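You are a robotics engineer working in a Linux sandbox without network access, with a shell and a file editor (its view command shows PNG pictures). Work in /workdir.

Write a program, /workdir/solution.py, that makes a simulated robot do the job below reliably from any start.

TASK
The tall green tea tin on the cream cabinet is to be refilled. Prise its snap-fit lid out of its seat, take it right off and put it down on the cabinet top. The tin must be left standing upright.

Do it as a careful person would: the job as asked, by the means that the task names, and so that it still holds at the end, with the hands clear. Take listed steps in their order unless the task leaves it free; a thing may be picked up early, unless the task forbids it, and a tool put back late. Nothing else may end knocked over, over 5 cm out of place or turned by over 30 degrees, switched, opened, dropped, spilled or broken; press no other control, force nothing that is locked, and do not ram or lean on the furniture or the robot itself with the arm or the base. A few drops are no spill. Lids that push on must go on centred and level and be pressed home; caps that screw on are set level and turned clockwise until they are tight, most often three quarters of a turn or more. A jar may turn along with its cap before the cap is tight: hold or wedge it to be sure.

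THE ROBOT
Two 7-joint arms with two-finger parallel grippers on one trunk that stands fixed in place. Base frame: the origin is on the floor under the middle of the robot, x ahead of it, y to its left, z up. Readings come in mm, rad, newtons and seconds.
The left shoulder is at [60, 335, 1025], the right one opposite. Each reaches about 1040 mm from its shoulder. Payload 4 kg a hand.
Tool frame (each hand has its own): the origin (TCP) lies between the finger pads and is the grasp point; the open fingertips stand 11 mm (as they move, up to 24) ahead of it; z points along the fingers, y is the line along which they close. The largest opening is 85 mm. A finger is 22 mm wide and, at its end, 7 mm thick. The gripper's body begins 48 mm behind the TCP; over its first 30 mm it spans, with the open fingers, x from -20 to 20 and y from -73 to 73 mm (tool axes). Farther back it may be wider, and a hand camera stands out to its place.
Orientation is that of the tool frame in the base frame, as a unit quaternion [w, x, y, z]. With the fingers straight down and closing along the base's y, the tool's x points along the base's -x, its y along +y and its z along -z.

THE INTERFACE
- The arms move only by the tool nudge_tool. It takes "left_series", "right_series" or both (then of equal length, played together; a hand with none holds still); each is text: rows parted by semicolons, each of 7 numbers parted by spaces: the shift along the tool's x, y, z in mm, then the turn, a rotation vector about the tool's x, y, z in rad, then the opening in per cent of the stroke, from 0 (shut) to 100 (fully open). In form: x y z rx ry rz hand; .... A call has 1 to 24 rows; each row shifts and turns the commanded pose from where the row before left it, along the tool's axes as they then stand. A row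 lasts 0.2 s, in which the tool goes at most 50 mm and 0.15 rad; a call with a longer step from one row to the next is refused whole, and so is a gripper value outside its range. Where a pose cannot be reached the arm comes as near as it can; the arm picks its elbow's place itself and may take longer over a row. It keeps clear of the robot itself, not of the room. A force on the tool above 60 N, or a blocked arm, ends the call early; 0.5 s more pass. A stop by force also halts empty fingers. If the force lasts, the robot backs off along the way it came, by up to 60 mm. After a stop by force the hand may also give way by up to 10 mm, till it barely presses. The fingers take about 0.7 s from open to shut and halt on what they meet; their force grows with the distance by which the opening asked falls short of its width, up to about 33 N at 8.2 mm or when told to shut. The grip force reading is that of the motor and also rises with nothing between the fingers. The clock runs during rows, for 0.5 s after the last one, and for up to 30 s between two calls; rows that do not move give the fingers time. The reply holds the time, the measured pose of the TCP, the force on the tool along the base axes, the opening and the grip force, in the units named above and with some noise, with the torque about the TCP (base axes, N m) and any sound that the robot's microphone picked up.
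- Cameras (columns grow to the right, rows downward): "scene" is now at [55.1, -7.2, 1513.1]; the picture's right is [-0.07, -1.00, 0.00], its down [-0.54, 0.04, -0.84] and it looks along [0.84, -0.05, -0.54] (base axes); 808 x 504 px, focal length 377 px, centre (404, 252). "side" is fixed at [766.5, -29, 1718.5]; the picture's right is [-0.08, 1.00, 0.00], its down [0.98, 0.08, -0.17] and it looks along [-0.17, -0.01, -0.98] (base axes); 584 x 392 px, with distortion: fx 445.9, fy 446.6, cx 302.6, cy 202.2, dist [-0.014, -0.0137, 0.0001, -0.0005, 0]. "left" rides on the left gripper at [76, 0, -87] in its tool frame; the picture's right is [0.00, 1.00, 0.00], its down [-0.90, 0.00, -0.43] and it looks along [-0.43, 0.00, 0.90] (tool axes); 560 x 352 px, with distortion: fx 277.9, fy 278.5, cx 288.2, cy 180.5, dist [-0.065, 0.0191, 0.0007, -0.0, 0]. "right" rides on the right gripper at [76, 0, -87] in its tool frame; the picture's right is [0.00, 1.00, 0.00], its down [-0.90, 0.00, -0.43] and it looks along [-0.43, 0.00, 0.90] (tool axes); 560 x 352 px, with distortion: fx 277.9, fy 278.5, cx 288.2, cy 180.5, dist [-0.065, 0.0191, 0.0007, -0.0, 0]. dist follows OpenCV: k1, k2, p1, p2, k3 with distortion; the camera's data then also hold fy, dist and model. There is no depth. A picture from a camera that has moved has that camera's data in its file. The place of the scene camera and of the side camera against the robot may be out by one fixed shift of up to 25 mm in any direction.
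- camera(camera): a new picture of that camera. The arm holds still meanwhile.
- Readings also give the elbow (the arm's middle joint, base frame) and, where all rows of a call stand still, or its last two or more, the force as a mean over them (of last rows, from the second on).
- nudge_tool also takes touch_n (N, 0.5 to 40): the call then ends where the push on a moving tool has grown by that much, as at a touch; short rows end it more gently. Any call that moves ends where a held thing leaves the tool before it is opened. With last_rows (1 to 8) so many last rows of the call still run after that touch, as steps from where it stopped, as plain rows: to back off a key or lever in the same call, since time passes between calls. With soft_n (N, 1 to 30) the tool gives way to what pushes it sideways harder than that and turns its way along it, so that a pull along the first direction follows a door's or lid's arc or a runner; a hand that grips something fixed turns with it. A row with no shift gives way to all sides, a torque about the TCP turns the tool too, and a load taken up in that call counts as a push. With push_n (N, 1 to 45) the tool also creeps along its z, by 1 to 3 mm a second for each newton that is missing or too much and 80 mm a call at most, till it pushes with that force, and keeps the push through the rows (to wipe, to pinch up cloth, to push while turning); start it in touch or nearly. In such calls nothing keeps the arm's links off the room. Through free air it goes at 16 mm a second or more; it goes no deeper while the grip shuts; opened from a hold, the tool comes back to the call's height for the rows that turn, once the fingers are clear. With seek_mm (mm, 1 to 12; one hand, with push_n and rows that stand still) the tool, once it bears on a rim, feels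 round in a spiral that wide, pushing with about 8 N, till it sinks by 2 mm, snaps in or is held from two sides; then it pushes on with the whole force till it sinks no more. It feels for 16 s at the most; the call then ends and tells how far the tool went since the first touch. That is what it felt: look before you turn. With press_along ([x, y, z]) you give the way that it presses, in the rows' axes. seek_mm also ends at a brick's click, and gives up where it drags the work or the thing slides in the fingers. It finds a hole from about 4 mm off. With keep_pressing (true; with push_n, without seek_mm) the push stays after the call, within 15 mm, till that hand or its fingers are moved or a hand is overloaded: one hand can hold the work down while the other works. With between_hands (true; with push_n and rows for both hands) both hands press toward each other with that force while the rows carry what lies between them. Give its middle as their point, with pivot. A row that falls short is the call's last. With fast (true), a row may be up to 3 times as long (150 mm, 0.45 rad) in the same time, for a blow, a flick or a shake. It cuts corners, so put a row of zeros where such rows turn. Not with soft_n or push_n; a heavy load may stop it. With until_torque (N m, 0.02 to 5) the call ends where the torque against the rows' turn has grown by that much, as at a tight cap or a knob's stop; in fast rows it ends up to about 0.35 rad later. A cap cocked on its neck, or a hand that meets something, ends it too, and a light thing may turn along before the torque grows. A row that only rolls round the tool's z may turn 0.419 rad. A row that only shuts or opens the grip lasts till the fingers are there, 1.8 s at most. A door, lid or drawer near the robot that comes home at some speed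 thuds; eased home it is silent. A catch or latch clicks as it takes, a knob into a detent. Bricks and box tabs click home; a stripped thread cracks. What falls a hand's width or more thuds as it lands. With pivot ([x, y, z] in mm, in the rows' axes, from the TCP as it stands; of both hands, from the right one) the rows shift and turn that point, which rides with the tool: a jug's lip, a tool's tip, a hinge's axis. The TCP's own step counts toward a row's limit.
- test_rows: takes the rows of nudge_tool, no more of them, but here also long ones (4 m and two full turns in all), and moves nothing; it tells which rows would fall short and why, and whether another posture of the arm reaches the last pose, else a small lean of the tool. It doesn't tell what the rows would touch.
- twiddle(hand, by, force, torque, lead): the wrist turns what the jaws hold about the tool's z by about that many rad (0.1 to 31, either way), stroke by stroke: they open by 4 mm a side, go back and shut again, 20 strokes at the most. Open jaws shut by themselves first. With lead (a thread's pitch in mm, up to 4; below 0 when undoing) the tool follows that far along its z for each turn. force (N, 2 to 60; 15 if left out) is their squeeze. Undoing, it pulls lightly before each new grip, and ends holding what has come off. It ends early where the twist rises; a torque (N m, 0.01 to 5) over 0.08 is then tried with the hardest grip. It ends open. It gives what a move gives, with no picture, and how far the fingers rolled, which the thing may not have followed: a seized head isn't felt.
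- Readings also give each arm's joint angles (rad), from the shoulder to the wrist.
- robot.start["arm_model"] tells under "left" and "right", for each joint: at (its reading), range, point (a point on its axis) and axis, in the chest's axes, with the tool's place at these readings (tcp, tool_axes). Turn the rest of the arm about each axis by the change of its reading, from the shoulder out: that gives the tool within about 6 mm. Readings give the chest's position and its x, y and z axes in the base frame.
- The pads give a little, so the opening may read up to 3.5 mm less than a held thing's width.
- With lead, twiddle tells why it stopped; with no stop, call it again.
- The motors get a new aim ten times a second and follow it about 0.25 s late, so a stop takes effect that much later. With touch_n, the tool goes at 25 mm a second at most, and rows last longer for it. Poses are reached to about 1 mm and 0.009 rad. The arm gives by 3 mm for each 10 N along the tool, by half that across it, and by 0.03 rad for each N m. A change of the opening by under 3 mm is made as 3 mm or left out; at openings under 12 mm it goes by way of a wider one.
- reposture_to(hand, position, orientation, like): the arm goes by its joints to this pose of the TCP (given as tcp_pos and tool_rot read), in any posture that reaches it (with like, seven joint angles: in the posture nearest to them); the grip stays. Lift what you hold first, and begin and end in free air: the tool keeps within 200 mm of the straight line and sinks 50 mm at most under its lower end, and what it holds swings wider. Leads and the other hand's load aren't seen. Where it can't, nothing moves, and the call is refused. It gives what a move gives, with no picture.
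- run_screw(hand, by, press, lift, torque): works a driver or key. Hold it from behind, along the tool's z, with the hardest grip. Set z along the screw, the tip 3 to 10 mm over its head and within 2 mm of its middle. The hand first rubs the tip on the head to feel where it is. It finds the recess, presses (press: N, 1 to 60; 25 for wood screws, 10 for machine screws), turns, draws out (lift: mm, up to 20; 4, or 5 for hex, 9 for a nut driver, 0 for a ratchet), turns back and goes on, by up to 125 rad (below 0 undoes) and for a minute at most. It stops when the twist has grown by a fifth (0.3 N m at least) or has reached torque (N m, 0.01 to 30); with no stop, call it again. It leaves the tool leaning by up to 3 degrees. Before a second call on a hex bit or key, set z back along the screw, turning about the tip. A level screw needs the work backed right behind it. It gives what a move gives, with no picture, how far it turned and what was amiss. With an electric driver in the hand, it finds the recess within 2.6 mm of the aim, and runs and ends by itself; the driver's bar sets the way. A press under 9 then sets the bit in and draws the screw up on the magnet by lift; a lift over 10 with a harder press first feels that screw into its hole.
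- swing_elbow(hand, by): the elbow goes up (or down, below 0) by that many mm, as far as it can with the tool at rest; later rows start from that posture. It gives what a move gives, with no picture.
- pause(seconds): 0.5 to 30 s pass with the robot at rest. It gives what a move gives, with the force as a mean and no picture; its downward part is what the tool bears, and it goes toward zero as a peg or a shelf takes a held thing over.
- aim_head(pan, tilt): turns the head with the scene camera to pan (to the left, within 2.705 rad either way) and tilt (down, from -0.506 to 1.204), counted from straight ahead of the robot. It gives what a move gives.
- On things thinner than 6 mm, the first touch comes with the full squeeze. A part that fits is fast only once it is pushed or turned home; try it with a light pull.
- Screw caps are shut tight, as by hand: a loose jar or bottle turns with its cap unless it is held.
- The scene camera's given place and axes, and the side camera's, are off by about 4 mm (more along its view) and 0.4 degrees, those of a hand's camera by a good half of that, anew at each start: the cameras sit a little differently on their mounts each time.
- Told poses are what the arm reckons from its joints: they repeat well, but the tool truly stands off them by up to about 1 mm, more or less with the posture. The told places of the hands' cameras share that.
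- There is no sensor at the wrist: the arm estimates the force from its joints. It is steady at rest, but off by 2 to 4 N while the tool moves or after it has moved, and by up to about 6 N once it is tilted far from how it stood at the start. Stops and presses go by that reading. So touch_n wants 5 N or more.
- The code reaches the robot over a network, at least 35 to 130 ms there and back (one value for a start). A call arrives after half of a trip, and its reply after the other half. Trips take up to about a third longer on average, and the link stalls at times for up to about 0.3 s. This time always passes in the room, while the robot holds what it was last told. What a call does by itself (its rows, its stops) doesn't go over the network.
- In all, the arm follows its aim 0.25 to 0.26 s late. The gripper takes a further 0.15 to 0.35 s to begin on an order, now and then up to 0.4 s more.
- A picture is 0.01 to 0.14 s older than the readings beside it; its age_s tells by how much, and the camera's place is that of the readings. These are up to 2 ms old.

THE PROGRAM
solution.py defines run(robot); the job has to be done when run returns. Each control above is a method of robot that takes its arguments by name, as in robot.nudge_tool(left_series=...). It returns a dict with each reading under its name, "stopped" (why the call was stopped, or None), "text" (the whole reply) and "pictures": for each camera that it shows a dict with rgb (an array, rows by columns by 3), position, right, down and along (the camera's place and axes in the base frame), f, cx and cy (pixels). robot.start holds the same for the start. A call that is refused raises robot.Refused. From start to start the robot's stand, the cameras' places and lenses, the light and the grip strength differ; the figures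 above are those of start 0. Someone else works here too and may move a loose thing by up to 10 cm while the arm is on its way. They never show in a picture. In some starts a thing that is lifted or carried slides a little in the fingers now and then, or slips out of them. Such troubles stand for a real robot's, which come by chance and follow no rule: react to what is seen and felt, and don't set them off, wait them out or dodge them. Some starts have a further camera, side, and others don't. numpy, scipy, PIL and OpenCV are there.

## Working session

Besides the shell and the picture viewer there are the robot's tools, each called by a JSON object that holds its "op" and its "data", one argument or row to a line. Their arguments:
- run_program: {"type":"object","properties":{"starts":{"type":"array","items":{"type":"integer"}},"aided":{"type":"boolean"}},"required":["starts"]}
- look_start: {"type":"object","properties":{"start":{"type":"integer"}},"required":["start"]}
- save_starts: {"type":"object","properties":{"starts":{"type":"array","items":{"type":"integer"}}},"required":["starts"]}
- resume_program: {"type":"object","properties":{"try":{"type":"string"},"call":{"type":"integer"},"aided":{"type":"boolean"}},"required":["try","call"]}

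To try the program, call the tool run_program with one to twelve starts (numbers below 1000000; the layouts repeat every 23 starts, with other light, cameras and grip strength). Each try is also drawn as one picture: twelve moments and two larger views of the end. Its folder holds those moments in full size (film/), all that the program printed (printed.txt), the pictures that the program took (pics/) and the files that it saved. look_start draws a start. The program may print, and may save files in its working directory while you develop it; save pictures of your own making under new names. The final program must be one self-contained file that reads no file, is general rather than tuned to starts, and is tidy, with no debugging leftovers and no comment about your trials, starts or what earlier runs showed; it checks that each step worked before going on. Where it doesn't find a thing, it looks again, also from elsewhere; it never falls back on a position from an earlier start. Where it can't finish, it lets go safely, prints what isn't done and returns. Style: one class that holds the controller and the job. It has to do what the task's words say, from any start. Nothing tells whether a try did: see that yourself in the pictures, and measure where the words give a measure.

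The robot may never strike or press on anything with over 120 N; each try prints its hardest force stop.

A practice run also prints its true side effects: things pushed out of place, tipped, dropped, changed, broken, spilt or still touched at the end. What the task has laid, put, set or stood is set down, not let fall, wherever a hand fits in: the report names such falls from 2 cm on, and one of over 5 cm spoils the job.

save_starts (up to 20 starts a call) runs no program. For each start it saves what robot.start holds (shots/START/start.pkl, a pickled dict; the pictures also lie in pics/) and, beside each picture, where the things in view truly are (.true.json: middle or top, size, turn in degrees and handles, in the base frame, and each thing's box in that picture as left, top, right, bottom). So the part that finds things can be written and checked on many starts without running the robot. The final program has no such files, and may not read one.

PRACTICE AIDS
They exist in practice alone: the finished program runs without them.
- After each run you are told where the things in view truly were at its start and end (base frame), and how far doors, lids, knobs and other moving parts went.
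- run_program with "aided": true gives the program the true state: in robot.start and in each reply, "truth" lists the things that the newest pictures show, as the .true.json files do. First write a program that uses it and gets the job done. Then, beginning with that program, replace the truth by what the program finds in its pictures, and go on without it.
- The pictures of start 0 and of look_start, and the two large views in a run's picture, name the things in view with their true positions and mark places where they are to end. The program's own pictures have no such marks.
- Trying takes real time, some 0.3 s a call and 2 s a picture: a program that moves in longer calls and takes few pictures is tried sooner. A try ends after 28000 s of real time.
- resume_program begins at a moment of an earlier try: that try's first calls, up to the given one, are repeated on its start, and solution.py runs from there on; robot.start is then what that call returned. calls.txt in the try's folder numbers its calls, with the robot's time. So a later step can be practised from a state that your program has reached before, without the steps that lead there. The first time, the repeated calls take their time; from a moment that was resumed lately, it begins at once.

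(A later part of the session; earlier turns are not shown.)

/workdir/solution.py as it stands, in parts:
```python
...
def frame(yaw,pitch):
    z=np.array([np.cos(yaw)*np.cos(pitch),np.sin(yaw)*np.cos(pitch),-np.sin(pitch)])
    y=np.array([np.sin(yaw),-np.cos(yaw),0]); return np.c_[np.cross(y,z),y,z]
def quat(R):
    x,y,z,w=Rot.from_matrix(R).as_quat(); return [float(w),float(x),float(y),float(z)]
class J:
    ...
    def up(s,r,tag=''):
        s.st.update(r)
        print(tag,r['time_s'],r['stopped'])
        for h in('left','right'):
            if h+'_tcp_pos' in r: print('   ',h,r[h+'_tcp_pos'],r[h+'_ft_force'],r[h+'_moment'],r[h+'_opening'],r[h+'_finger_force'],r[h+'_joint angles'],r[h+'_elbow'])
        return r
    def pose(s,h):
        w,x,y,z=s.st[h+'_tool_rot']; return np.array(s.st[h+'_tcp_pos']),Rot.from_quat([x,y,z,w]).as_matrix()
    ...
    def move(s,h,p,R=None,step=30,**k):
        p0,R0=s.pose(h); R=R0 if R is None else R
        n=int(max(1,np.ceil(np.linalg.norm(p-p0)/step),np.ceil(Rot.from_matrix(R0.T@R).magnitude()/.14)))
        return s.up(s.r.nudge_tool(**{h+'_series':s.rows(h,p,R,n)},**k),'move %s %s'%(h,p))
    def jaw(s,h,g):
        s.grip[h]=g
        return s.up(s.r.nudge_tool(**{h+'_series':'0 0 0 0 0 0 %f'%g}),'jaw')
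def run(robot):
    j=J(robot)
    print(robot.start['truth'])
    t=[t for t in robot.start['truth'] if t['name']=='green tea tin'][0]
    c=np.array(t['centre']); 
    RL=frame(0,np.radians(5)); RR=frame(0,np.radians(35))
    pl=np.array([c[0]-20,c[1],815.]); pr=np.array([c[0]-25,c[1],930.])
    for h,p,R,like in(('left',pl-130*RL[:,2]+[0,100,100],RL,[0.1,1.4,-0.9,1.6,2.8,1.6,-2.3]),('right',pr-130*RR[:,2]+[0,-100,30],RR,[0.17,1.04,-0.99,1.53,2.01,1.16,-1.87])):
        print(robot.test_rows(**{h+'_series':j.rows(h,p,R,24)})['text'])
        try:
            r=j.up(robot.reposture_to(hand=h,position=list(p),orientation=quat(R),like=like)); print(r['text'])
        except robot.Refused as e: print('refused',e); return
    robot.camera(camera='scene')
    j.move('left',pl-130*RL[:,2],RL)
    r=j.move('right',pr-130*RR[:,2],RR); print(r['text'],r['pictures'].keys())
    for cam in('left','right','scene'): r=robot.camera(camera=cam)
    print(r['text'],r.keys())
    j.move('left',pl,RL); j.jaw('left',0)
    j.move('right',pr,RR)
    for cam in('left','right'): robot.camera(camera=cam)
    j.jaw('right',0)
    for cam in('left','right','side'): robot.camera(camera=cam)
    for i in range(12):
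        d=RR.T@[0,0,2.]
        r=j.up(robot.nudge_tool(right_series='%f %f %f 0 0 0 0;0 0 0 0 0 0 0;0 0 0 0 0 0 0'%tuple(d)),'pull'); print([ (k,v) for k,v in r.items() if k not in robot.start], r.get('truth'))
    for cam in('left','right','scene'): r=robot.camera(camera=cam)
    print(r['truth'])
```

View /workdir/runs/003_start0/film.png

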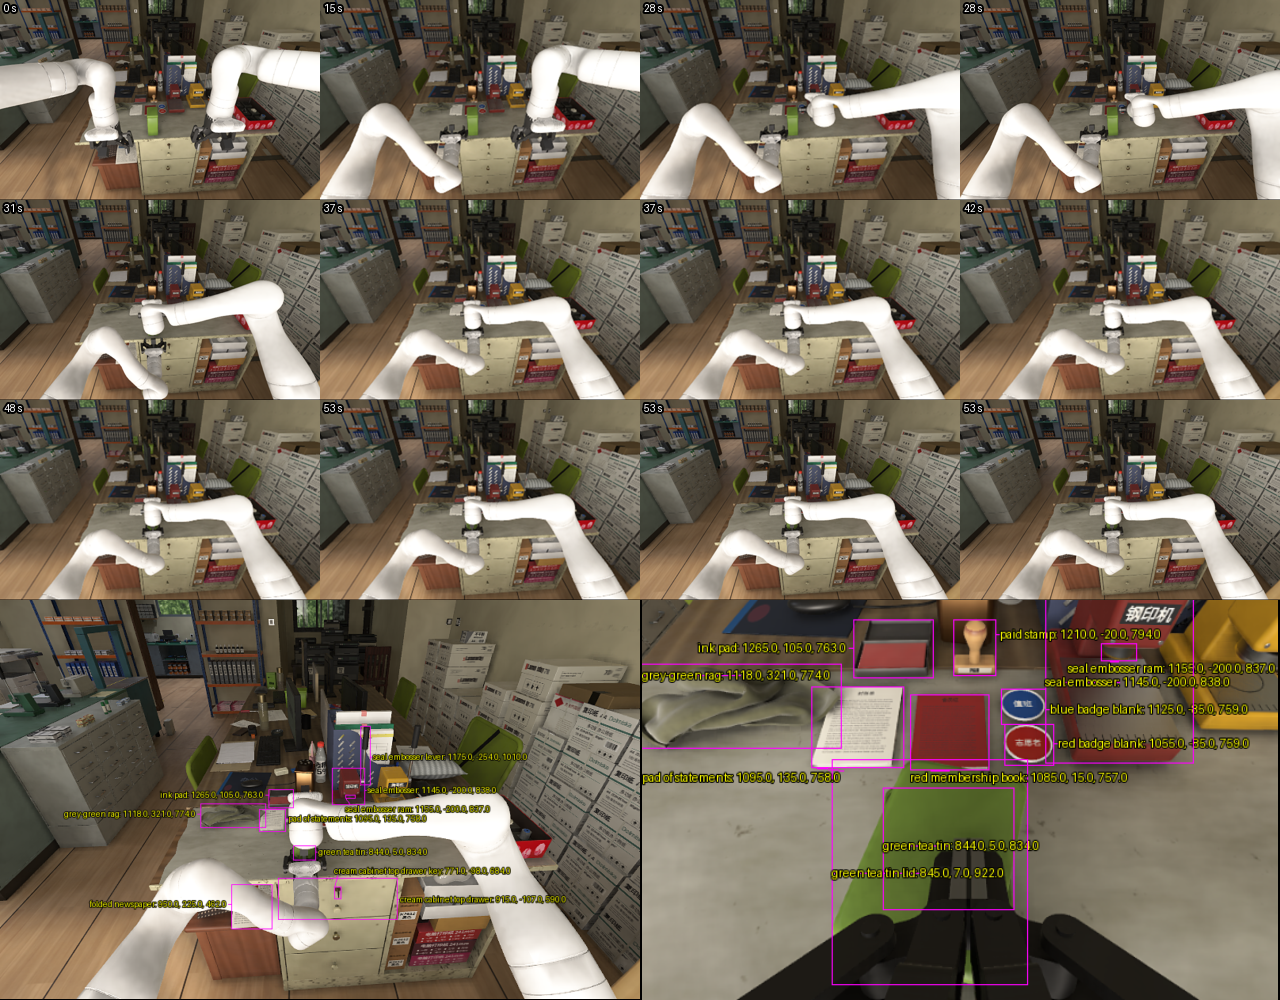

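```bash
cd /workdir; grep -o "'green tea tin lid', 'centre[^}]*}" runs/003_start0/printed.txt; cat > mont.py <<'E'
import sys,numpy as np,cv2
out=sys.argv[1]; cols=int(sys.argv[2]); sc=float(sys.argv[3]); ims=[]
for f in sys.argv[4:]:
    im=cv2.imread(f); im=cv2.resize(im,(int(560*sc),int(352*sc)),interpolation=cv2.INTER_CUBIC if sc>1 else cv2.INTER_AREA)
    cv2.putText(im,f.replace('runs/','').replace('/pics',''),(4,14),0,.45,(0,255,255),1); ims.append(im)
while len(ims)%cols: ims.append(ims[0]*0)
cv2.imwrite(out,np.vstack([np.hstack(ims[i:i+cols]) for i in range(0,len(ims),cols)]))
E
P=runs/003_start0/pics; python3 mont.py pics/m.png 2 1.4 $P/010_left.png $P/011_right.png $P/020_left.png $P/021_right.png $P/038_left.png $P/022_side.png
```

```text
'green tea tin lid', 'centre': [840.0, 0.0, 919.0], 'size': [100.0, 70.0, 18.0], 'yaw': 0.0, 'tilt': 0, 'foot_top_z': [910.0, 928.0]}
'green tea tin lid', 'centre': [841.0, 0.0, 920.0], 'size': [100.0, 70.0, 18.0], 'yaw': 0.0, 'tilt': 0, 'foot_top_z': [911.0, 929.0]}
'green tea tin lid', 'centre': [841.0, 0.0, 922.0], 'size': [100.0, 70.0, 18.0], 'yaw': 0.0, 'tilt': 0, 'foot_top_z': [913.0, 931.0]}
'green tea tin lid', 'centre': [842.0, -1.0, 923.0], 'size': [100.0, 70.0, 18.0], 'yaw': 0.0, 'tilt': 0, 'foot_top_z': [914.0, 932.0]}
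'green tea tin lid', 'centre': [842.0, 0.0, 925.0], 'size': [100.0, 70.0, 18.0], 'yaw': 0.0, 'tilt': 0, 'foot_top_z': [916.0, 934.0]}
'green tea tin lid', 'centre': [842.0, 0.0, 926.0], 'size': [100.0, 70.0, 18.0], 'yaw': 0.0, 'tilt': 0, 'foot_top_z': [917.0, 936.0]}
'green tea tin lid', 'centre': [842.0, 0.0, 927.0], 'size': [100.0, 70.0, 18.0], 'yaw': 0.0, 'tilt': 0, 'foot_top_z': [918.0, 937.0]}
'green tea tin lid', 'centre': [842.0, 0.0, 928.0], 'size': [100.0, 70.0, 18.0], 'yaw': 0.0, 'tilt': 0, 'foot_top_z': [919.0, 938.0]}
'green tea tin lid', 'centre': [842.0, -2.0, 926.0], 'size': [100.0, 70.0, 18.0], 'yaw': 0.0, 'tilt': 5, 'foot_top_z': [912.0, 939.0]}
'green tea tin lid', 'centre': [847.0, 12.0, 923.0], 'size': [100.0, 70.0, 18.0], 'yaw': -5.0, 'tilt': 3, 'foot_top_z': [911.0, 934.0]}
'green tea tin lid', 'centre': [844.0, 6.0, 922.0], 'size': [100.0, 70.0, 18.0], 'yaw': -16.0, 'tilt': 2, 'foot_top_z': [912.0, 933.0]}
'green tea tin lid', 'centre': [845.0, 8.0, 922.0], 'size': [100.0, 70.0, 18.0], 'yaw': -15.0, 'tilt': 2, 'foot_top_z': [912.0, 933.0]}
'green tea tin lid', 'centre': [845.0, 7.0, 922.0], 'size': [100.0, 70.0, 18.0], 'yaw': -15.0, 'tilt': 2, 'foot_top_z': [912.0, 933.0]}
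'green tea tin lid', 'centre': [845.0, 7.0, 922.0], 'size': [100.0, 70.0, 18.0], 'yaw': -15.0, 'tilt': 2, 'foot_top_z': [912.0, 933.0]}
```

View /workdir/pics/m.png

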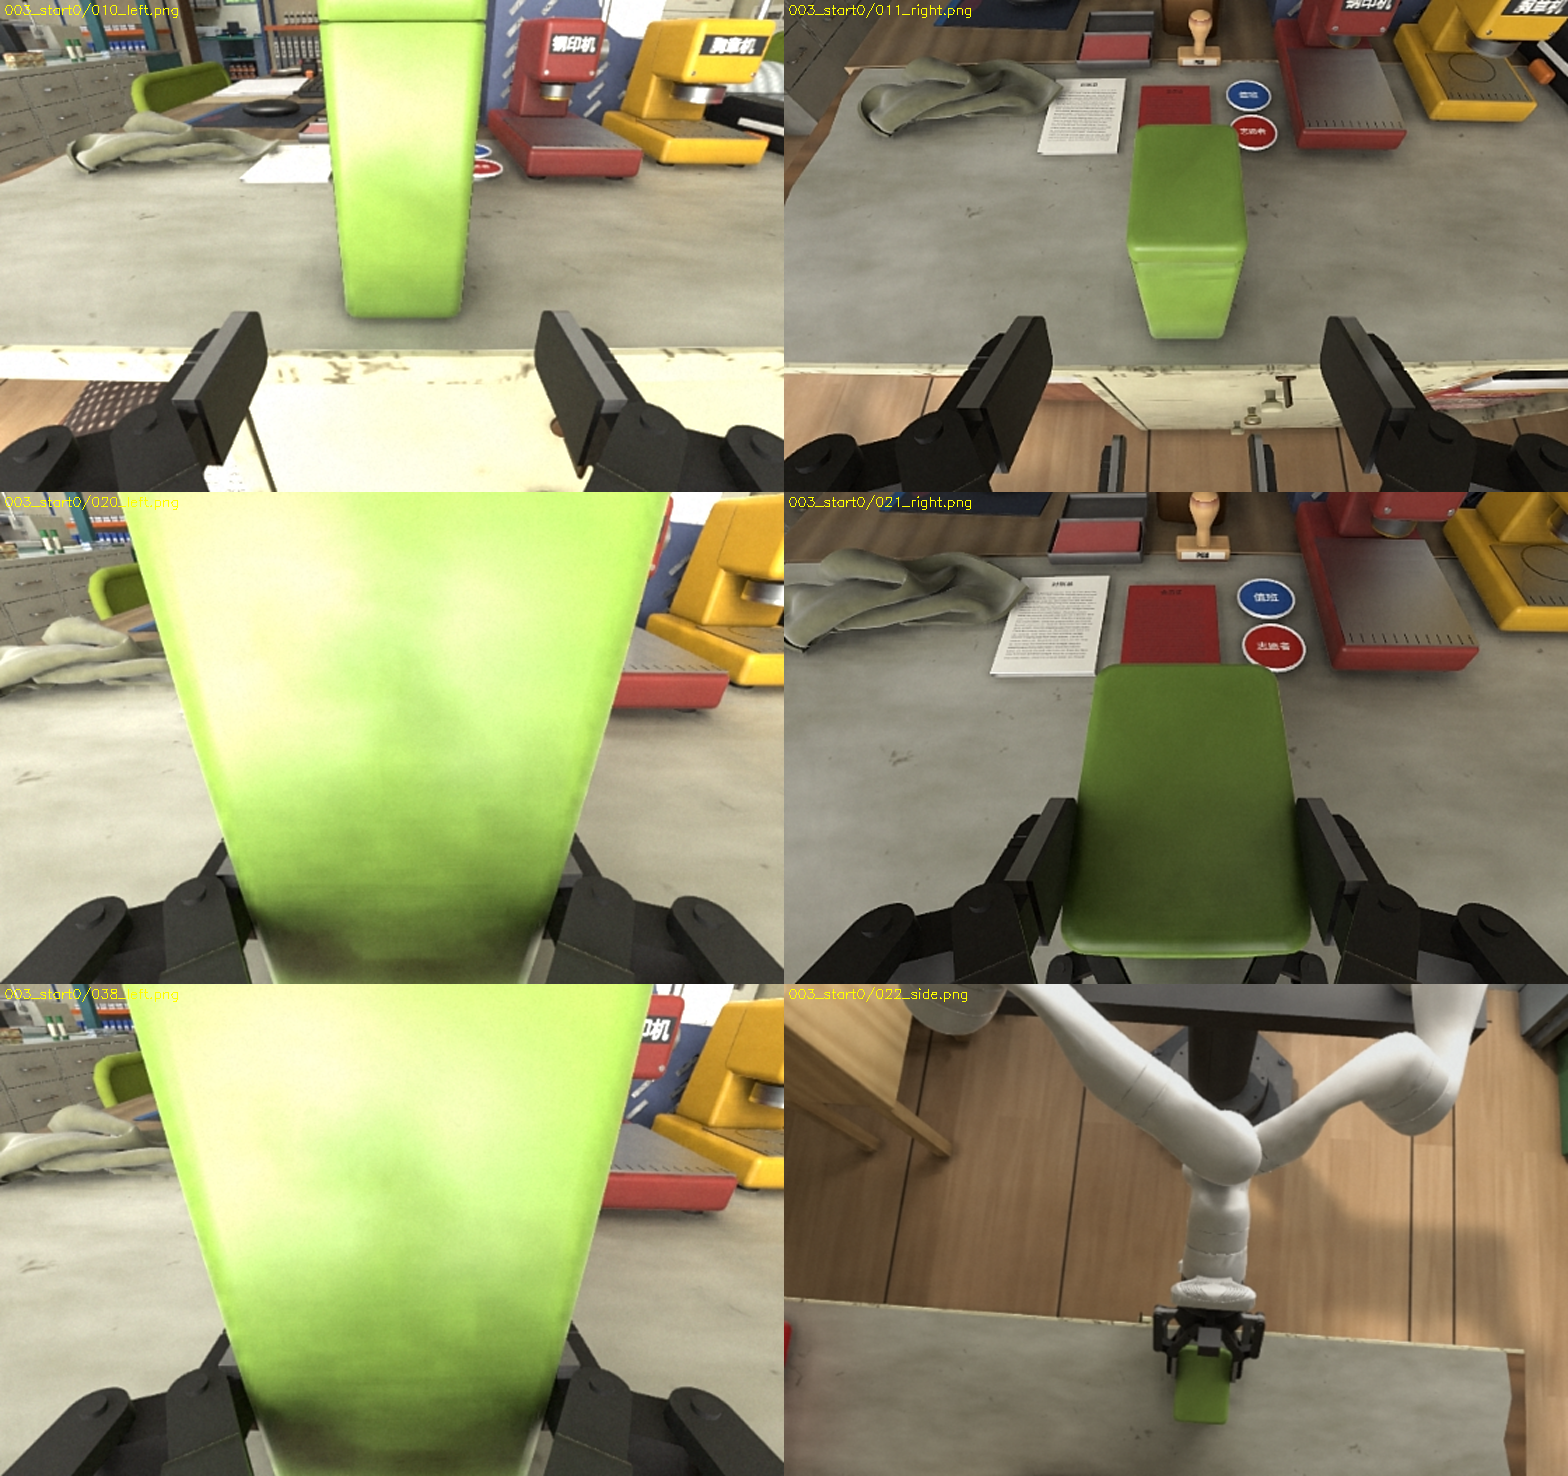

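```bash
cd /workdir; python3 - <<'E'
s=open('solution.py').read()
base=s[:s.index('def run(robot)')]
base=base.replace("""        print(tag,r['time_s'],r['stopped'])
""","""        print(tag,r['time_s'],r['stopped'],r.get('heard',''),[(t['name'][10:],t['centre'],t['yaw'],t['tilt'],t['foot_top_z']) for t in r.get('truth',[]) if 'tea tin' in t['name']])
""").replace(",r[h+'_joint angles'],r[h+'_elbow'])",")")
open('expbase.py','w').write(base)
open('solution.py','w').write(base+'''
def run(robot):
    j=J(robot)
    t=[t for t in robot.start['truth'] if t['name']=='green tea tin'][0]
    c=np.array(t['centre']); 
    RL=frame(0,np.radians(5)); RR=frame(0,np.radians(35))
    pl=np.array([c[0]-20,c[1],815.]); pr=np.array([c[0]-15,c[1],928.])
    for h,p,R,like in(('left',pl-130*RL[:,2]+[0,100,100],RL,[0.1,1.4,-0.9,1.6,2.8,1.6,-2.3]),('right',pr-130*RR[:,2]+[0,-100,30],RR,[0.17,1.04,-0.99,1.53,2.01,1.16,-1.87])):
        r=j.up(robot.reposture_to(hand=h,position=list(p),orientation=quat(R),like=like))
    j.move('left',pl-130*RL[:,2],RL)
    r=j.move('right',pr-130*RR[:,2],RR)
    for cam in('left','right'): r=robot.camera(camera=cam)
    t=[t for t in r['truth'] if t['name']=='green tea tin'][0]
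    if np.linalg.norm(c-t['centre'])>3:
        print('MOVED',t); return
    j.move('left',pl,RL); j.jaw('left',0)
    j.move('right',pr,RR)
    j.jaw('right',0)
    robot.camera(camera='right')
    for i in range(14):
        d=RR.T@[0,0,2.]; e=RL.T@[0,0,-2.]
        r=j.up(robot.nudge_tool(right_series='%f %f %f 0 0 0 0'%tuple(d),left_series='%f %f %f 0 0 0 0'%tuple(e)),'pull')
        if r.get('heard'): break
    robot.camera(camera='right')
    j.up(robot.pause(seconds=1))
    j.move('right',j.pose('right')[0]+[0,0,20],step=5)
    j.move('right',j.pose('right')[0]+[0,0,20],step=5)
    robot.camera(camera='right')
''')
E
```

```text
(no output)
```

{"op": "run_program", "data": {
  "starts": [0,1,2],
  "aided": true
}}

```text
start 0: the program ran to its end; ended at 51 s after 26 calls; force stops 0; side effects: tea tin near is still touched; tea tin near lid is still touched; picture: runs/004_start0/film.png
truly, at the start (base frame, mm): green tea tin middle [840.0, 0.0, 832.0], turned 0.0 degrees; green tea tin lid middle [840.0, 0.0, 919.0], turned 0.0 degrees
truly, at the end (base frame, mm): green tea tin middle [846.0, -2.0, 832.0], turned 0.0 degrees; green tea tin lid middle [841.0, -1.0, 979.0], turned 0.0 degrees; cream cabinet top drawer key middle [771.0, -98.0, 684.0], turned to -0.0 degrees (shut 0.0, open 90.0); red badge blank middle [1055.0, -85.0, 759.0], turned -90.0 degrees; cream cabinet top drawer middle [915.0, -107.0, 590.0], slid to 0.0 (shut 0.0, open 285.0); red membership book middle [1085.0, 15.0, 757.0], turned -90.0 degrees; pad of statements middle [1095.0, 135.0, 758.0], turned -90.0 degrees; blue badge blank middle [1125.0, -85.0, 759.0], turned -90.0 degrees; seal embosser ram middle [1155.0, -200.0, 837.0], slid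 to -1.0 (shut -1.0, open 31.0); paid stamp middle [1210.0, -20.0, 794.0], turned -90.0 degrees; seal embosser middle [1145.0, -200.0, 838.0], turned -90.0 degrees; seal embosser lever middle [1175.0, -254.0, 1010.0], turned to 0.0 degrees (shut 0.0, open 70.0); folded newspaper middle [950.0, 225.0, 462.0], its own corners [[808.0, 306.0, 440.0], [809.0, 136.0, 445.0], [1098.0, 145.0, 462.0], [1091.0, 315.0, 463.0]], 100% lying open; grey-green rag middle [1118.0, 321.0, 774.0], its own corners [[1059.0, 391.0, 759.0], [1173.0, 343.0, 761.0], [1129.0, 165.0, 775.0], [1132.0, 379.0, 797.0]], 30% lying open; ink pad middle [1265.0, 105.0, 763.0], turned -90.0 degrees
truly, parts that move: cream cabinet top drawer key turns from 0 (shut) to 90 (open) degrees: -0 at the start, -0 to -0 on the way, -0 at the end; cream cabinet top drawer slides from 0 (shut) to 285 (open) mm: 0 at the start, 0 to 0 on the way, 0 at the end; seal embosser ram slides from -1 (shut) to 31 (open) mm: -1 at the start, -1 to -1 on the way, -1 at the end; seal embosser lever turns from 0 (shut) to 70 (open) degrees: 0 at the start, 0 to 0 on the way, 0 at the end
7, -1.7, 815.5] [-3.5, -0.7, 11.9] [0.09, 0.11, 0.22] 70.4 32.2
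    right [826.5, -0.6, 929.3] [3.4, -0.1, -13.4] [0.1, -0.48, -0.08] 70.0 32.8
pull 42.9 None  [('tin', [844.0, -1.0, 834.0], 0.0, 1, [755.0, 912.0]), ('tin lid', [842.0, -1.0, 920.0], 0.0, 1, [910.0, 930.0])]
    left [822.5, -1.6, 815.5] [-5.1, -0.1, 13.6] [0.12, 0.17, 0.22] 70.4 31.8
    right [826.2, -1.0, 929.3] [3.9, 0.5, -13.8] [0.04, -0.54, -0.12] 70.0 32.5
pull 43.7 None  [('tin', [844.0, -1.0, 833.0], 1.0, 1, [755.0, 912.0]), ('tin lid', [842.0, -1.0, 920.0], 1.0, 1, [910.0, 930.0])]
    left [822.7, -1.5, 815.5] [-6.1, 0.6, 16.0] [0.08, 0.27, 0.3] 70.4 31.7
    right [826.7, -0.6, 929.3] [4.1, -0.6, -12.3] [-0.01, -0.21, -0.1] 70.0 32.5
pull 44.4 None  [('tin', [844.0, -1.0, 834.0], 1.0, 1, [755.0, 912.0]), ('tin lid', [842.0, -1.0, 920.0], 1.0, 1, [910.0, 930.0])]
    left [822.6, -1.6, 815.5] [-7.5, 0.8, 18.1] [0.11, 0.48, 0.21] 70.4 31.5
    right [826.3, -0.8, 929.5] [5.0, -1.4, -13.3] [0.16, -0.31, 0.16] 70.0 33.2
pull 45.2 None  [('tin', [844.0, -1.0, 834.0], 1.0, 1, [755.0, 912.0]), ('tin lid', [842.0, -1.0, 920.0], 1.0, 1, [910.0, 931.0])]
    left [822.6, -1.6, 815.5] [-8.0, 0.9, 20.2] [0.11, 0.24, 0.58] 70.4 31.3
    right [826.2, -1.0, 929.6] [4.6, -1.5, -12.2] [0.02, -0.17, -0.25] 70.0 32.3
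pull 46.0 None pop [('tin', [846.0, -2.0, 832.0], 0.0, 0, [755.0, 910.0]), ('tin lid', [841.0, 1.0, 940.0], 0.0, 2, [929.0, 951.0])]
    left [824.2, -1.9, 814.0] [-3.6, -0.5, 18.1] [0.38, 0.18, 0.68] 70.0 29.7
    right [825.6, 1.2, 949.0] [2.8, 1.3, -6.7] [0.06, -0.45, -0.15] 70.0 32.4
 47.6 None  [('tin', [846.0, -2.0, 832.0], 0.0, 0, [755.0, 910.0]), ('tin lid', [841.0, 0.0, 939.0], 0.0, 2, [928.0, 950.0])]
    left [824.2, -1.9, 813.6] [-2.8, -1.1, 18.0] [-0.13, -0.14, 0.07] 70.0 29.7
    right [825.2, 0.0, 947.8] [2.8, 0.6, -2.9] [0.02, -0.02, -0.12] 70.0 32.3
move right [825.2   0.  967.8] 49.8 None  [('tin', [846.0, -2.0, 832.0], 0.0, 0, [755.0, 910.0]), ('tin lid', [842.0, -1.0, 958.0], 0.0, 2, [947.0, 969.0])]
    left [824.2, -2.1, 813.3] [-2.6, -1.2, 17.8] [-0.12, -0.13, 0.0] 70.0 30.2
    right [825.9, -0.3, 967.5] [1.2, -0.9, -2.8] [0.21, -0.36, 0.17] 70.0 32.7
move right [825.9  -0.3 987.5] 51.1 None  [('tin', [846.0, -2.0, 832.0], 0.0, 0, [755.0, 910.0]), ('tin lid', [841.0, -1.0, 979.0], 0.0, 2, [968.0, 990.0])]
    left [824.1, -2.2, 813.1] [-2.7, -1.0, 17.6] [0.42, 0.09, 0.6] 70.0 29.4
    right [824.9, -0.3, 987.7] [2.7, 1.7, -4.2] [-0.02, -0.47, -0.15] 70.0 32.6

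start 1: the program ran to its end; ended at 45 s after 21 calls; force stops 0; side effects: tea tin near is still touched; tea tin near lid is still touched; picture: runs/004_start1/film.png
truly, at the start (base frame, mm): green tea tin middle [890.0, -50.0, 832.0], turned 0.0 degrees
truly, at the end (base frame, mm): green tea tin middle [893.0, -51.0, 832.0], turned 0.0 degrees; green tea tin lid middle [891.0, -49.0, 969.0], turned 0.0 degrees; cream cabinet top drawer key middle [821.0, -148.0, 684.0], turned to -0.0 degrees (shut 0.0, open 90.0); red badge blank middle [1105.0, -135.0, 759.0], turned -90.0 degrees; cream cabinet top drawer middle [965.0, -157.0, 590.0], slid to 0.0 (shut 0.0, open 285.0); red membership book middle [1135.0, -35.0, 757.0], turned -90.0 degrees; pad of statements middle [1145.0, 85.0, 758.0], turned -90.0 degrees; blue badge blank middle [1175.0, -135.0, 759.0], turned -90.0 degrees; seal embosser ram middle [1205.0, -250.0, 837.0], slid to -1.0 (shut -1.0, open 31.0); paid stamp middle [1260.0, -70.0, 794.0], turned -90.0 degrees; seal embosser middle [1195.0, -250.0, 838.0], turned -90.0 degrees; seal embosser lever middle [1225.0, -304.0, 1010.0], turned to 0.0 degrees (shut 0.0, open 70.0); folded newspaper middle [1000.0, 175.0, 462.0], its own corners [[858.0, 256.0, 440.0], [859.0, 86.0, 445.0], [1148.0, 95.0, 462.0], [1141.0, 265.0, 463.0]], 100% lying open; grey-green rag middle [1168.0, 271.0, 774.0], its own corners [[1109.0, 341.0, 759.0], [1223.0, 293.0, 761.0], [1179.0, 115.0, 775.0], [1182.0, 329.0, 797.0]], 30% lying open; ink pad middle [1315.0, 55.0, 763.0], turned -90.0 degrees
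truly, parts that move: cream cabinet top drawer key turns from 0 (shut) to 90 (open) degrees: -0 at the start, -0 to -0 on the way, -0 at the end; cream cabinet top drawer slides from 0 (shut) to 285 (open) mm: 0 at the start, 0 to 0 on the way, 0 at the end; seal embosser ram slides from -1 (shut) to 31 (open) mm: -1 at the start, -1 to -1 on the way, -1 at the end; seal embosser lever turns from 0 (shut) to 70 (open) degrees: 0 at the start, 0 to 0 on the way, 0 at the end
7, 0.2] [-0.42, 0.12, -1.05] 70.0 36.1
    right [875.2, -50.5, 928.2] [0.4, -5.6, -0.6] [0.43, -0.67, 1.51] 70.0 36.8
pull 37.9 None  [('tin', [891.0, -51.0, 833.0], 0.0, 0, [755.0, 910.0]), ('tin lid', [891.0, -51.0, 919.0], 0.0, 0, [910.0, 929.0])]
    left [869.7, -50.2, 814.9] [-0.8, 2.5, -0.6] [-0.41, -0.7, 0.56] 70.0 35.5
    right [875.4, -51.0, 928.3] [2.6, -6.3, -1.3] [-0.08, -0.45, 0.04] 70.0 36.5
pull 38.6 None  [('tin', [891.0, -51.0, 833.0], 0.0, 0, [755.0, 910.0]), ('tin lid', [891.0, -51.0, 919.0], 0.0, 0, [910.0, 929.0])]
    left [870.3, -50.0, 814.7] [0.4, 0.8, 2.1] [0.03, -0.54, 0.1] 70.0 35.2
    right [875.7, -51.0, 928.3] [3.2, -4.9, -4.2] [0.13, -0.32, 0.52] 70.0 36.8
pull 39.4 None  [('tin', [891.0, -51.0, 833.0], 0.0, 0, [755.0, 910.0]), ('tin lid', [891.0, -51.0, 919.0], 0.0, 0, [910.0, 929.0])]
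    left [870.3, -49.9, 814.8] [-2.7, 1.2, 4.3] [0.07, -0.52, 0.28] 70.0 35.2
    right [875.7, -50.8, 928.3] [4.3, -4.4, -6.2] [-0.01, -0.34, 0.32] 70.0 36.7
pull 40.2 None  [('tin', [892.0, -51.0, 833.0], 0.0, 0, [755.0, 910.0]), ('tin lid', [891.0, -51.0, 920.0], 0.0, 0, [910.0, 929.0])]
    left [870.4, -49.9, 814.8] [-3.3, 1.8, 6.8] [-0.01, -0.33, 0.14] 70.0 35.5
    right [875.7, -50.8, 928.4] [4.0, -5.1, -8.4] [0.04, -0.46, 0.51] 70.0 36.9
pull 40.9 None pop [('tin', [892.0, -51.0, 832.0], 0.0, 0, [755.0, 910.0]), ('tin lid', [891.0, -49.0, 928.0], 0.0, 0, [919.0, 938.0])]
    left [870.5, -50.2, 814.8] [-1.8, 1.2, 7.7] [0.15, -0.12, 0.18] 70.0 35.5
    right [875.1, -49.1, 936.9] [1.4, -1.6, -2.2] [0.36, -0.31, 0.3] 70.0 37.3
 42.6 None  [('tin', [892.0, -51.0, 832.0], 0.0, 0, [755.0, 910.0]), ('tin lid', [891.0, -49.0, 929.0], 0.0, 0, [919.0, 938.0])]
    left [870.6, -50.4, 814.7] [-1.9, 1.4, 7.9] [0.05, -0.17, -0.05] 70.0 35.0
    right [875.1, -49.2, 937.5] [1.4, -1.6, -2.2] [0.33, -0.32, 0.28] 70.0 37.0
move right [875.1 -49.2 957.5] 43.9 None  [('tin', [892.0, -51.0, 832.0], 0.0, 0, [755.0, 910.0]), ('tin lid', [890.0, -49.0, 949.0], 0.0, 0, [940.0, 958.0])]
    left [870.7, -50.4, 814.7] [-1.2, 0.7, 7.4] [-0.01, -0.74, 0.38] 70.0 34.9
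    right [874.6, -49.5, 957.7] [1.6, -2.0, -3.6] [0.33, -0.51, 0.41] 70.0 36.9
move right [874.6 -49.5 977.7] 45.3 None  [('tin', [893.0, -51.0, 832.0], 0.0, 0, [755.0, 910.0]), ('tin lid', [891.0, -49.0, 969.0], 0.0, 0, [959.0, 978.0])]
    left [870.8, -50.5, 814.7] [-0.9, 0.2, 7.4] [0.11, -0.59, 0.49] 70.0 35.6
    right [874.7, -49.4, 977.6] [1.6, -1.6, -4.3] [0.22, -0.5, 0.27] 70.0 36.2

start 2: the program ran to its end; ended at 51 s after 27 calls; force stops 0; side effects: tea tin near is still touched; tea tin near lid is still touched; picture: runs/004_start2/film.png
truly, at the start (base frame, mm): green tea tin middle [890.0, 0.0, 832.0], turned 0.0 degrees
truly, at the end (base frame, mm): green tea tin middle [895.0, -2.0, 832.0], turned 0.0 degrees; green tea tin lid middle [892.0, 0.0, 981.0], turned 0.0 degrees; cream cabinet top drawer key middle [821.0, -98.0, 684.0], turned to -0.0 degrees (shut 0.0, open 90.0); red badge blank middle [1105.0, -85.0, 759.0], turned -90.0 degrees; cream cabinet top drawer middle [965.0, -107.0, 590.0], slid to 0.0 (shut 0.0, open 285.0); red membership book middle [1135.0, 15.0, 757.0], turned -90.0 degrees; pad of statements middle [1145.0, 135.0, 758.0], turned -90.0 degrees; blue badge blank middle [1175.0, -85.0, 759.0], turned -90.0 degrees; seal embosser ram middle [1205.0, -200.0, 837.0], slid to -1.0 (shut -1.0, open 31.0); paid stamp middle [1260.0, -20.0, 794.0], turned -90.0 degrees; seal embosser middle [1195.0, -200.0, 838.0], turned -90.0 degrees; seal embosser lever middle [1225.0, -254.0, 1010.0], turned to 0.0 degrees (shut 0.0, open 70.0); folded newspaper middle [1000.0, 225.0, 462.0], its own corners [[858.0, 306.0, 440.0], [859.0, 136.0, 445.0], [1148.0, 145.0, 462.0], [1141.0, 315.0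, 463.0]], 100% lying open; grey-green rag middle [1168.0, 321.0, 774.0], its own corners [[1109.0, 391.0, 759.0], [1223.0, 343.0, 761.0], [1179.0, 165.0, 775.0], [1182.0, 379.0, 797.0]], 30% lying open; ink pad middle [1315.0, 105.0, 763.0], turned -90.0 degrees
truly, parts that move: cream cabinet top drawer key turns from 0 (shut) to 90 (open) degrees: -0 at the start, -0 to -0 on the way, -0 at the end; cream cabinet top drawer slides from 0 (shut) to 285 (open) mm: 0 at the start, 0 to 0 on the way, 0 at the end; seal embosser ram slides from -1 (shut) to 31 (open) mm: -1 at the start, -1 to -1 on the way, -1 at the end; seal embosser lever turns from 0 (shut) to 70 (open) degrees: 0 at the start, 0 to 0 on the way, 0 at the end
-1.0, 815.0] [-1.4, 1.8, 11.2] [-0.19, 0.14, -0.44] 70.4 27.0
    right [876.2, -0.9, 928.7] [1.7, 1.1, -7.9] [0.04, -0.46, -0.02] 70.0 27.7
pull 43.1 None  [('tin', [893.0, -1.0, 833.0], 0.0, 1, [755.0, 911.0]), ('tin lid', [892.0, -1.0, 920.0], 0.0, 1, [910.0, 929.0])]
    left [871.8, -1.0, 815.1] [-2.6, 1.7, 12.7] [-0.12, 0.05, -0.25] 70.4 27.6
    right [876.0, -0.9, 928.8] [3.0, 1.5, -7.7] [0.09, -0.45, -0.17] 70.0 27.9
pull 43.9 None  [('tin', [893.0, -1.0, 833.0], 0.0, 1, [755.0, 911.0]), ('tin lid', [892.0, -1.0, 920.0], 0.0, 1, [910.0, 930.0])]
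    left [871.8, -1.1, 815.1] [-3.9, 2.2, 15.0] [-0.12, 0.04, -0.25] 70.4 27.2
    right [875.8, -1.1, 928.7] [3.3, 1.5, -8.2] [0.05, -0.44, -0.21] 70.0 27.1
pull 44.6 None  [('tin', [893.0, -1.0, 833.0], 0.0, 1, [755.0, 911.0]), ('tin lid', [892.0, -1.0, 920.0], 0.0, 1, [910.0, 930.0])]
    left [871.8, -1.1, 815.1] [-5.2, 2.9, 16.9] [-0.09, 0.16, -0.35] 70.4 27.2
    right [875.6, -1.1, 928.8] [3.9, 1.9, -8.6] [0.04, -0.54, -0.16] 70.0 27.3
pull 45.4 None  [('tin', [893.0, -1.0, 833.0], 0.0, 1, [755.0, 912.0]), ('tin lid', [891.0, -1.0, 920.0], 0.0, 1, [910.0, 930.0])]
    left [871.7, -1.1, 815.2] [-6.6, 3.5, 18.8] [-0.08, 0.18, -0.39] 70.4 27.4
    right [875.4, -1.1, 928.9] [4.5, 2.1, -8.6] [0.06, -0.56, -0.19] 70.0 27.3
pull 46.2 None pop [('tin', [895.0, -1.0, 832.0], 0.0, 0, [755.0, 910.0]), ('tin lid', [891.0, 0.0, 941.0], 0.0, 2, [930.0, 952.0])]
    left [873.6, -1.2, 814.1] [-1.7, 2.3, 18.1] [-0.37, -0.34, -0.68] 70.0 25.5
    right [875.2, 0.2, 949.3] [0.5, 0.4, -1.7] [0.05, -0.35, 0.0] 70.0 27.6
 47.8 None  [('tin', [895.0, -1.0, 832.0], 0.0, 0, [755.0, 910.0]), ('tin lid', [891.0, -1.0, 942.0], 0.0, 2, [931.0, 952.0])]
    left [873.6, -1.2, 813.8] [-1.7, 2.8, 18.2] [-0.19, 0.1, -0.75] 70.0 25.5
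    right [875.3, -0.7, 950.6] [-0.5, 2.1, 0.8] [-0.26, -0.03, -0.23] 70.0 27.4
move right [875.3  -0.7 970.6] 49.9 None  [('tin', [895.0, -2.0, 832.0], 0.0, 0, [755.0, 910.0]), ('tin lid', [892.0, -1.0, 960.0], 0.0, 2, [950.0, 971.0])]
    left [873.6, -1.7, 813.2] [-0.5, 1.5, 17.5] [-0.61, -0.33, -0.97] 70.0 25.1
    right [875.6, -0.5, 968.7] [-0.9, 1.3, 0.4] [-0.07, -0.11, -0.14] 70.0 27.8
move right [875.6  -0.5 988.7] 51.2 None  [('tin', [895.0, -2.0, 832.0], 0.0, 0, [755.0, 910.0]), ('tin lid', [892.0, 0.0, 981.0], 0.0, 2, [971.0, 992.0])]
    left [873.5, -1.9, 812.8] [-0.8, 2.0, 17.2] [-0.4, -0.2, -0.73] 70.0 25.8
    right [875.5, 0.2, 990.0] [0.2, 2.3, 0.2] [-0.12, -0.11, -0.22] 70.0 27.8
```

```bash
cd /workdir; sed -n 16,50p runs/004_start0/printed.txt | cut -c1-170; ls runs/004_start0/pics | grep png; P=runs/004_start0/pics; python3 mont.py pics/m.png 2 1.3 $(ls $P/*right.png | tail -2) $(ls runs/004_start1/pics/*right.png | tail -1) $(ls runs/004_start2/pics/*right.png | tail -1)
```

```text
jaw 34.8 None  [('tin', [842.0, -1.0, 833.0], 0.0, 0, [755.0, 910.0]), ('tin lid', [842.0, -1.0, 919.0], 0.0, 0, [910.0, 928.0])]
    left [820.5, -0.9, 814.8] [-1.8, 0.0, 1.2] [0.03, 0.15, 0.29] 70.4 32.5
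    right [718.5, 0.5, 1002.3] [3.5, 1.6, -4.5] [-0.08, -0.35, -0.29] 85.2 0.1
move right [825.   0. 928.] 36.5 None  [('tin', [842.0, -1.0, 833.0], 0.0, 0, [755.0, 910.0]), ('tin lid', [842.0, -1.0, 919.0], 0.0, 0, [910.0, 928.0])]
    left [820.4, -0.8, 814.8] [-1.5, 0.3, 1.7] [0.01, 0.16, 0.31] 70.4 33.3
    right [825.9, 0.6, 927.7] [2.1, 0.7, -4.9] [-0.02, -0.66, -0.36] 85.2 0.1
jaw 38.2 None  [('tin', [842.0, -1.0, 833.0], 0.0, 0, [755.0, 910.0]), ('tin lid', [842.0, -1.0, 919.0], 0.0, 0, [910.0, 928.0])]
    left [820.5, -0.8, 814.9] [-2.9, 0.7, 2.7] [-0.04, 0.27, 0.08] 70.4 32.3
    right [825.8, -0.4, 928.2] [3.3, 0.8, -4.4] [0.04, -0.72, -0.14] 70.0 32.0
pull 39.0 None  [('tin', [842.0, -1.0, 833.0], 0.0, 0, [755.0, 910.0]), ('tin lid', [842.0, -1.0, 919.0], 0.0, 0, [910.0, 928.0])]
    left [820.5, -1.1, 814.9] [-2.2, -0.4, 3.8] [0.09, -0.07, 0.55] 70.4 32.0
    right [825.9, -0.7, 928.2] [4.3, -0.8, -6.5] [0.06, -0.39, -0.2] 70.0 32.7
pull 39.8 None  [('tin', [843.0, -1.0, 833.0], 0.0, 0, [755.0, 911.0]), ('tin lid', [842.0, -1.0, 920.0], 0.0, 0, [911.0, 929.0])]
    left [821.4, -1.5, 815.5] [-2.6, -0.7, 6.7] [0.17, 0.19, 0.5] 70.4 31.4
    right [826.4, -0.7, 928.9] [3.2, 0.5, -10.4] [0.09, -0.68, -0.33] 70.0 32.4
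pull 40.6 None  [('tin', [843.0, -1.0, 834.0], 1.0, 1, [756.0, 912.0]), ('tin lid', [842.0, -1.0, 921.0], 1.0, 1, [911.0, 930.0])]
    left [822.0, -1.4, 816.2] [-2.2, -0.4, 9.0] [0.09, 0.14, 0.28] 70.4 31.4
    right [826.5, -0.3, 929.8] [2.3, -0.4, -13.2] [0.11, -0.58, -0.06] 70.0 32.5
pull 41.3 None  [('tin', [843.0, -1.0, 834.0], 0.0, 1, [756.0, 912.0]), ('tin lid', [842.0, -1.0, 921.0], 0.0, 1, [911.0, 930.0])]
    left [821.9, -1.3, 815.9] [-2.4, -0.9, 10.1] [0.14, 0.08, 0.26] 70.4 31.7
    right [826.0, -0.2, 929.6] [2.3, 1.1, -14.5] [0.02, -0.59, -0.2] 70.0 33.2
pull 42.1 None  [('tin', [844.0, -1.0, 833.0], 0.0, 1, [755.0, 912.0]), ('tin lid', [842.0, -1.0, 920.0], 0.0, 1, [910.0, 930.0])]
    left [822.7, -1.7, 815.5] [-3.5, -0.7, 11.9] [0.09, 0.11, 0.22] 70.4 32.2
    right [826.5, -0.6, 929.3] [3.4, -0.1, -13.4] [0.1, -0.48, -0.08] 70.0 32.8
pull 42.9 None  [('tin', [844.0, -1.0, 834.0], 0.0, 1, [755.0, 912.0]), ('tin lid', [842.0, -1.0, 920.0], 0.0, 1, [910.0, 930.0])]
    left [822.5, -1.6, 815.5] [-5.1, -0.1, 13.6] [0.12, 0.17, 0.22] 70.4 31.8
    right [826.2, -1.0, 929.3] [3.9, 0.5, -13.8] [0.04, -0.54, -0.12] 70.0 32.5
pull 43.7 None  [('tin', [844.0, -1.0, 833.0], 1.0, 1, [755.0, 912.0]), ('tin lid', [842.0, -1.0, 920.0], 1.0, 1, [910.0, 930.0])]
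    left [822.7, -1.5, 815.5] [-6.1, 0.6, 16.0] [0.08, 0.27, 0.3] 70.4 31.7
    right [826.7, -0.6, 929.3] [4.1, -0.6, -12.3] [-0.01, -0.21, -0.1] 70.0 32.5
pull 44.4 None  [('tin', [844.0, -1.0, 834.0], 1.0, 1, [755.0, 912.0]), ('tin lid', [842.0, -1.0, 920.0], 1.0, 1, [910.0, 930.0])]
    left [822.6, -1.6, 815.5] [-7.5, 0.8, 18.1] [0.11, 0.48, 0.21] 70.4 31.5
    right [826.3, -0.8, 929.5] [5.0, -1.4, -13.3] [0.16, -0.31, 0.16] 70.0 33.2
pull 45.2 None  [('tin', [844.0, -1.0, 834.0], 1.0, 1, [755.0, 912.0]), ('tin lid', [842.0, -1.0, 920.0], 1.0, 1, [910.0, 931.0])]
    left [822.6, -1.6, 815.5] [-8.0, 0.9, 20.2] [0.11, 0.24, 0.58] 70.4 31.3
000_left.png
000_right.png
000_scene.png
000_side.png
007_left.png
008_right.png
015_right.png
027_right.png
032_right.png
```

View /workdir/pics/m.png

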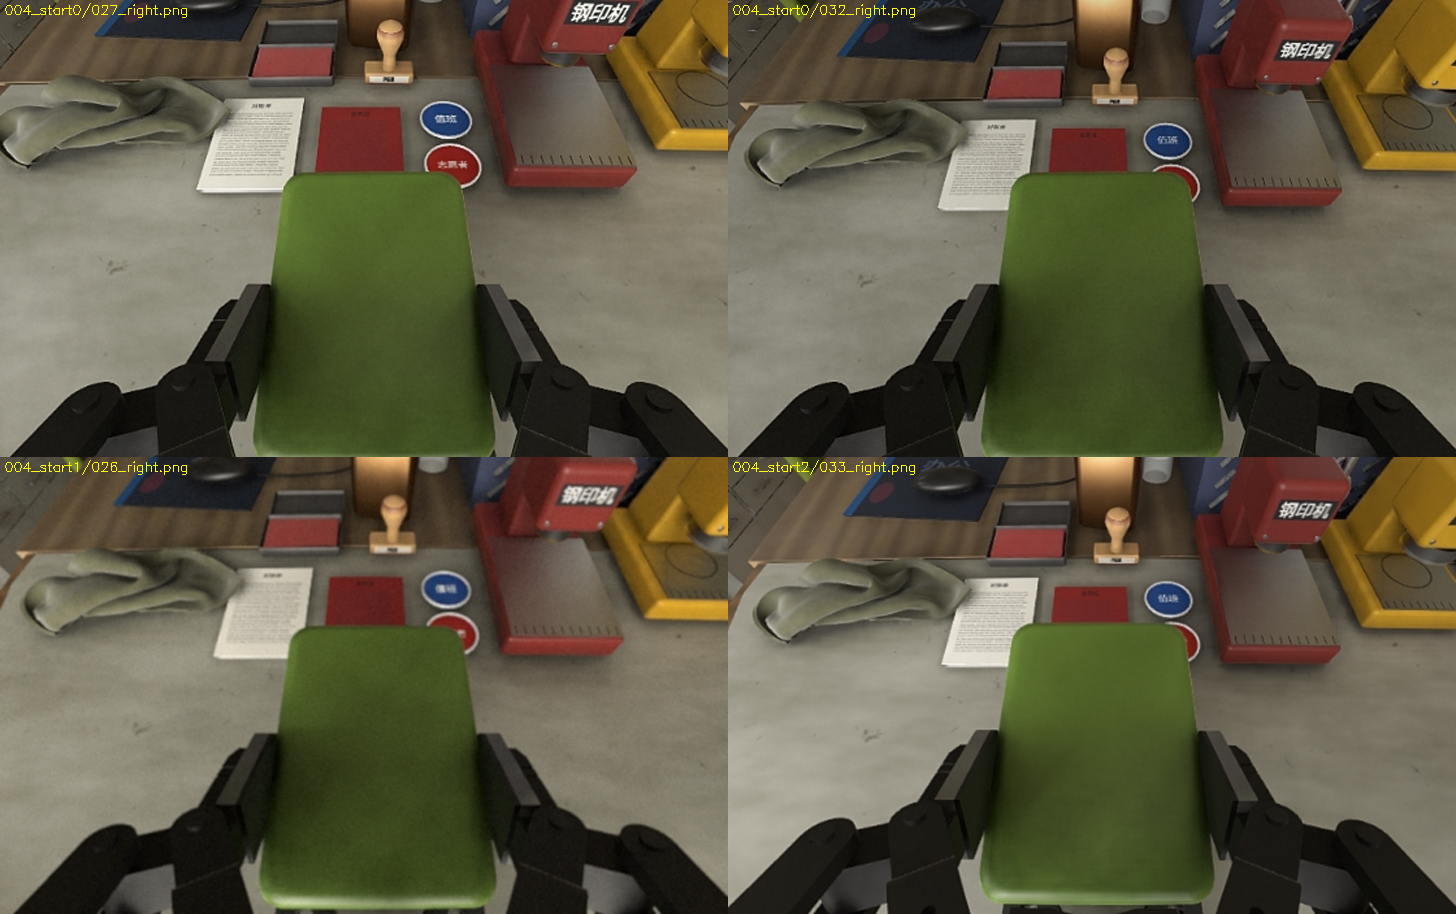

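```bash
cd /workdir; python3 - <<'E'
base=open('expbase.py').read()
open('solution.py','w').write(base+'''
import io,contextlib
def run(robot):
    buf=io.StringIO()
    try:
        with contextlib.redirect_stdout(buf): run2(robot)
    finally:
        open('log.txt','w').write(buf.getvalue())
def tin(r,n='green tea tin'):
    t=[t for t in r['truth'] if t['name']==n][0]
    return np.array(t['centre']),np.radians(t['yaw'])
def run2(robot):
    j=J(robot)
    c,yaw=tin(robot.start)
    def plan():
        u=np.array([np.cos(yaw),np.sin(yaw),0])
        return frame(yaw,np.radians(5)),frame(yaw,np.radians(35)),np.array([c[0],c[1],815.])-15*u,np.array([c[0],c[1],930.])-10*u
    RL,RR,pl,pr=plan()
    for h,p,R,like in(('left',pl-130*RL[:,2]+[0,100,100],RL,[0.1,1.4,-0.9,1.6,2.8,1.6,-2.3]),('right',pr-130*RR[:,2]+[0,-100,30],RR,[0.17,1.04,-0.99,1.53,2.01,1.16,-1.87])):
        r=j.up(robot.reposture_to(hand=h,position=list(p),orientation=quat(R),like=like))
    for cam in('left','right'): r=robot.camera(camera=cam)
    for k in range(3):
        c,yaw=tin(r); RL,RR,pl,pr=plan()
        j.move('right',pr-130*RR[:,2],RR)
        j.move('left',pl-130*RL[:,2],RL)
        for cam in('left','right'): r=robot.camera(camera=cam)
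        if np.linalg.norm(tin(r)[0]-c)>3: continue
        r=j.move('left',pl-65*RL[:,2],RL)
        if np.linalg.norm(tin(r)[0]-c)>3:
            j.move('left',pl-130*RL[:,2],RL); continue
        break
    robot.camera(camera='right')
    j.move('left',pl,RL,step=10); robot.camera(camera='right'); j.jaw('left',0)
    j.grip['right']=55
    j.move('right',pr+[0,0,32],RR)
    j.move('right',pr+[0,0,8],RR,step=1.1,touch_n=5)
    j.up(robot.pause(seconds=.5),'TOUCH')
    j.move('right',pr+[0,0,32],RR); j.jaw('right',100)
    robot.camera(camera='right')
    j.move('right',pr,RR,step=8)
    j.jaw('right',0)
    for i in range(25):
        d=RR.T@[0,0,2.]; e=RL.T@[0,0,-2.]
        r=j.up(robot.nudge_tool(right_series='%f %f %f 0 0 0 0'%tuple(d),left_series='%f %f %f 0 0 0 0'%tuple(e)),'pull')
        if r.get('heard') or r['stopped']: break
    r=j.move('right',pr+[0,0,35],RR,step=5)
    robot.camera(camera='right')
    if r['right_opening']>60:
        r=j.move('right',pr+[20,-160,35],RR,step=15)
    if r['right_opening']>60:
        r=j.move('right',pr+[20,-160,-140],RR,step=15)
    if r['right_opening']>60:
        r=j.move('right',pr+[20,-160,-162],RR,step=1,touch_n=5)
        j.up(robot.pause(seconds=.5),'SET')
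    j.jaw('right',100)
    j.move('right',j.pose('right')[0]+[0,0,40],RR)
    j.move('right',j.pose('right')[0]+[-80,0,50],RR)
    robot.camera(camera='right')
    j.move('right',pr+[-130,-110,110],RR)
    robot.camera(camera='right')
''')
E
```

```text
(no output)
```

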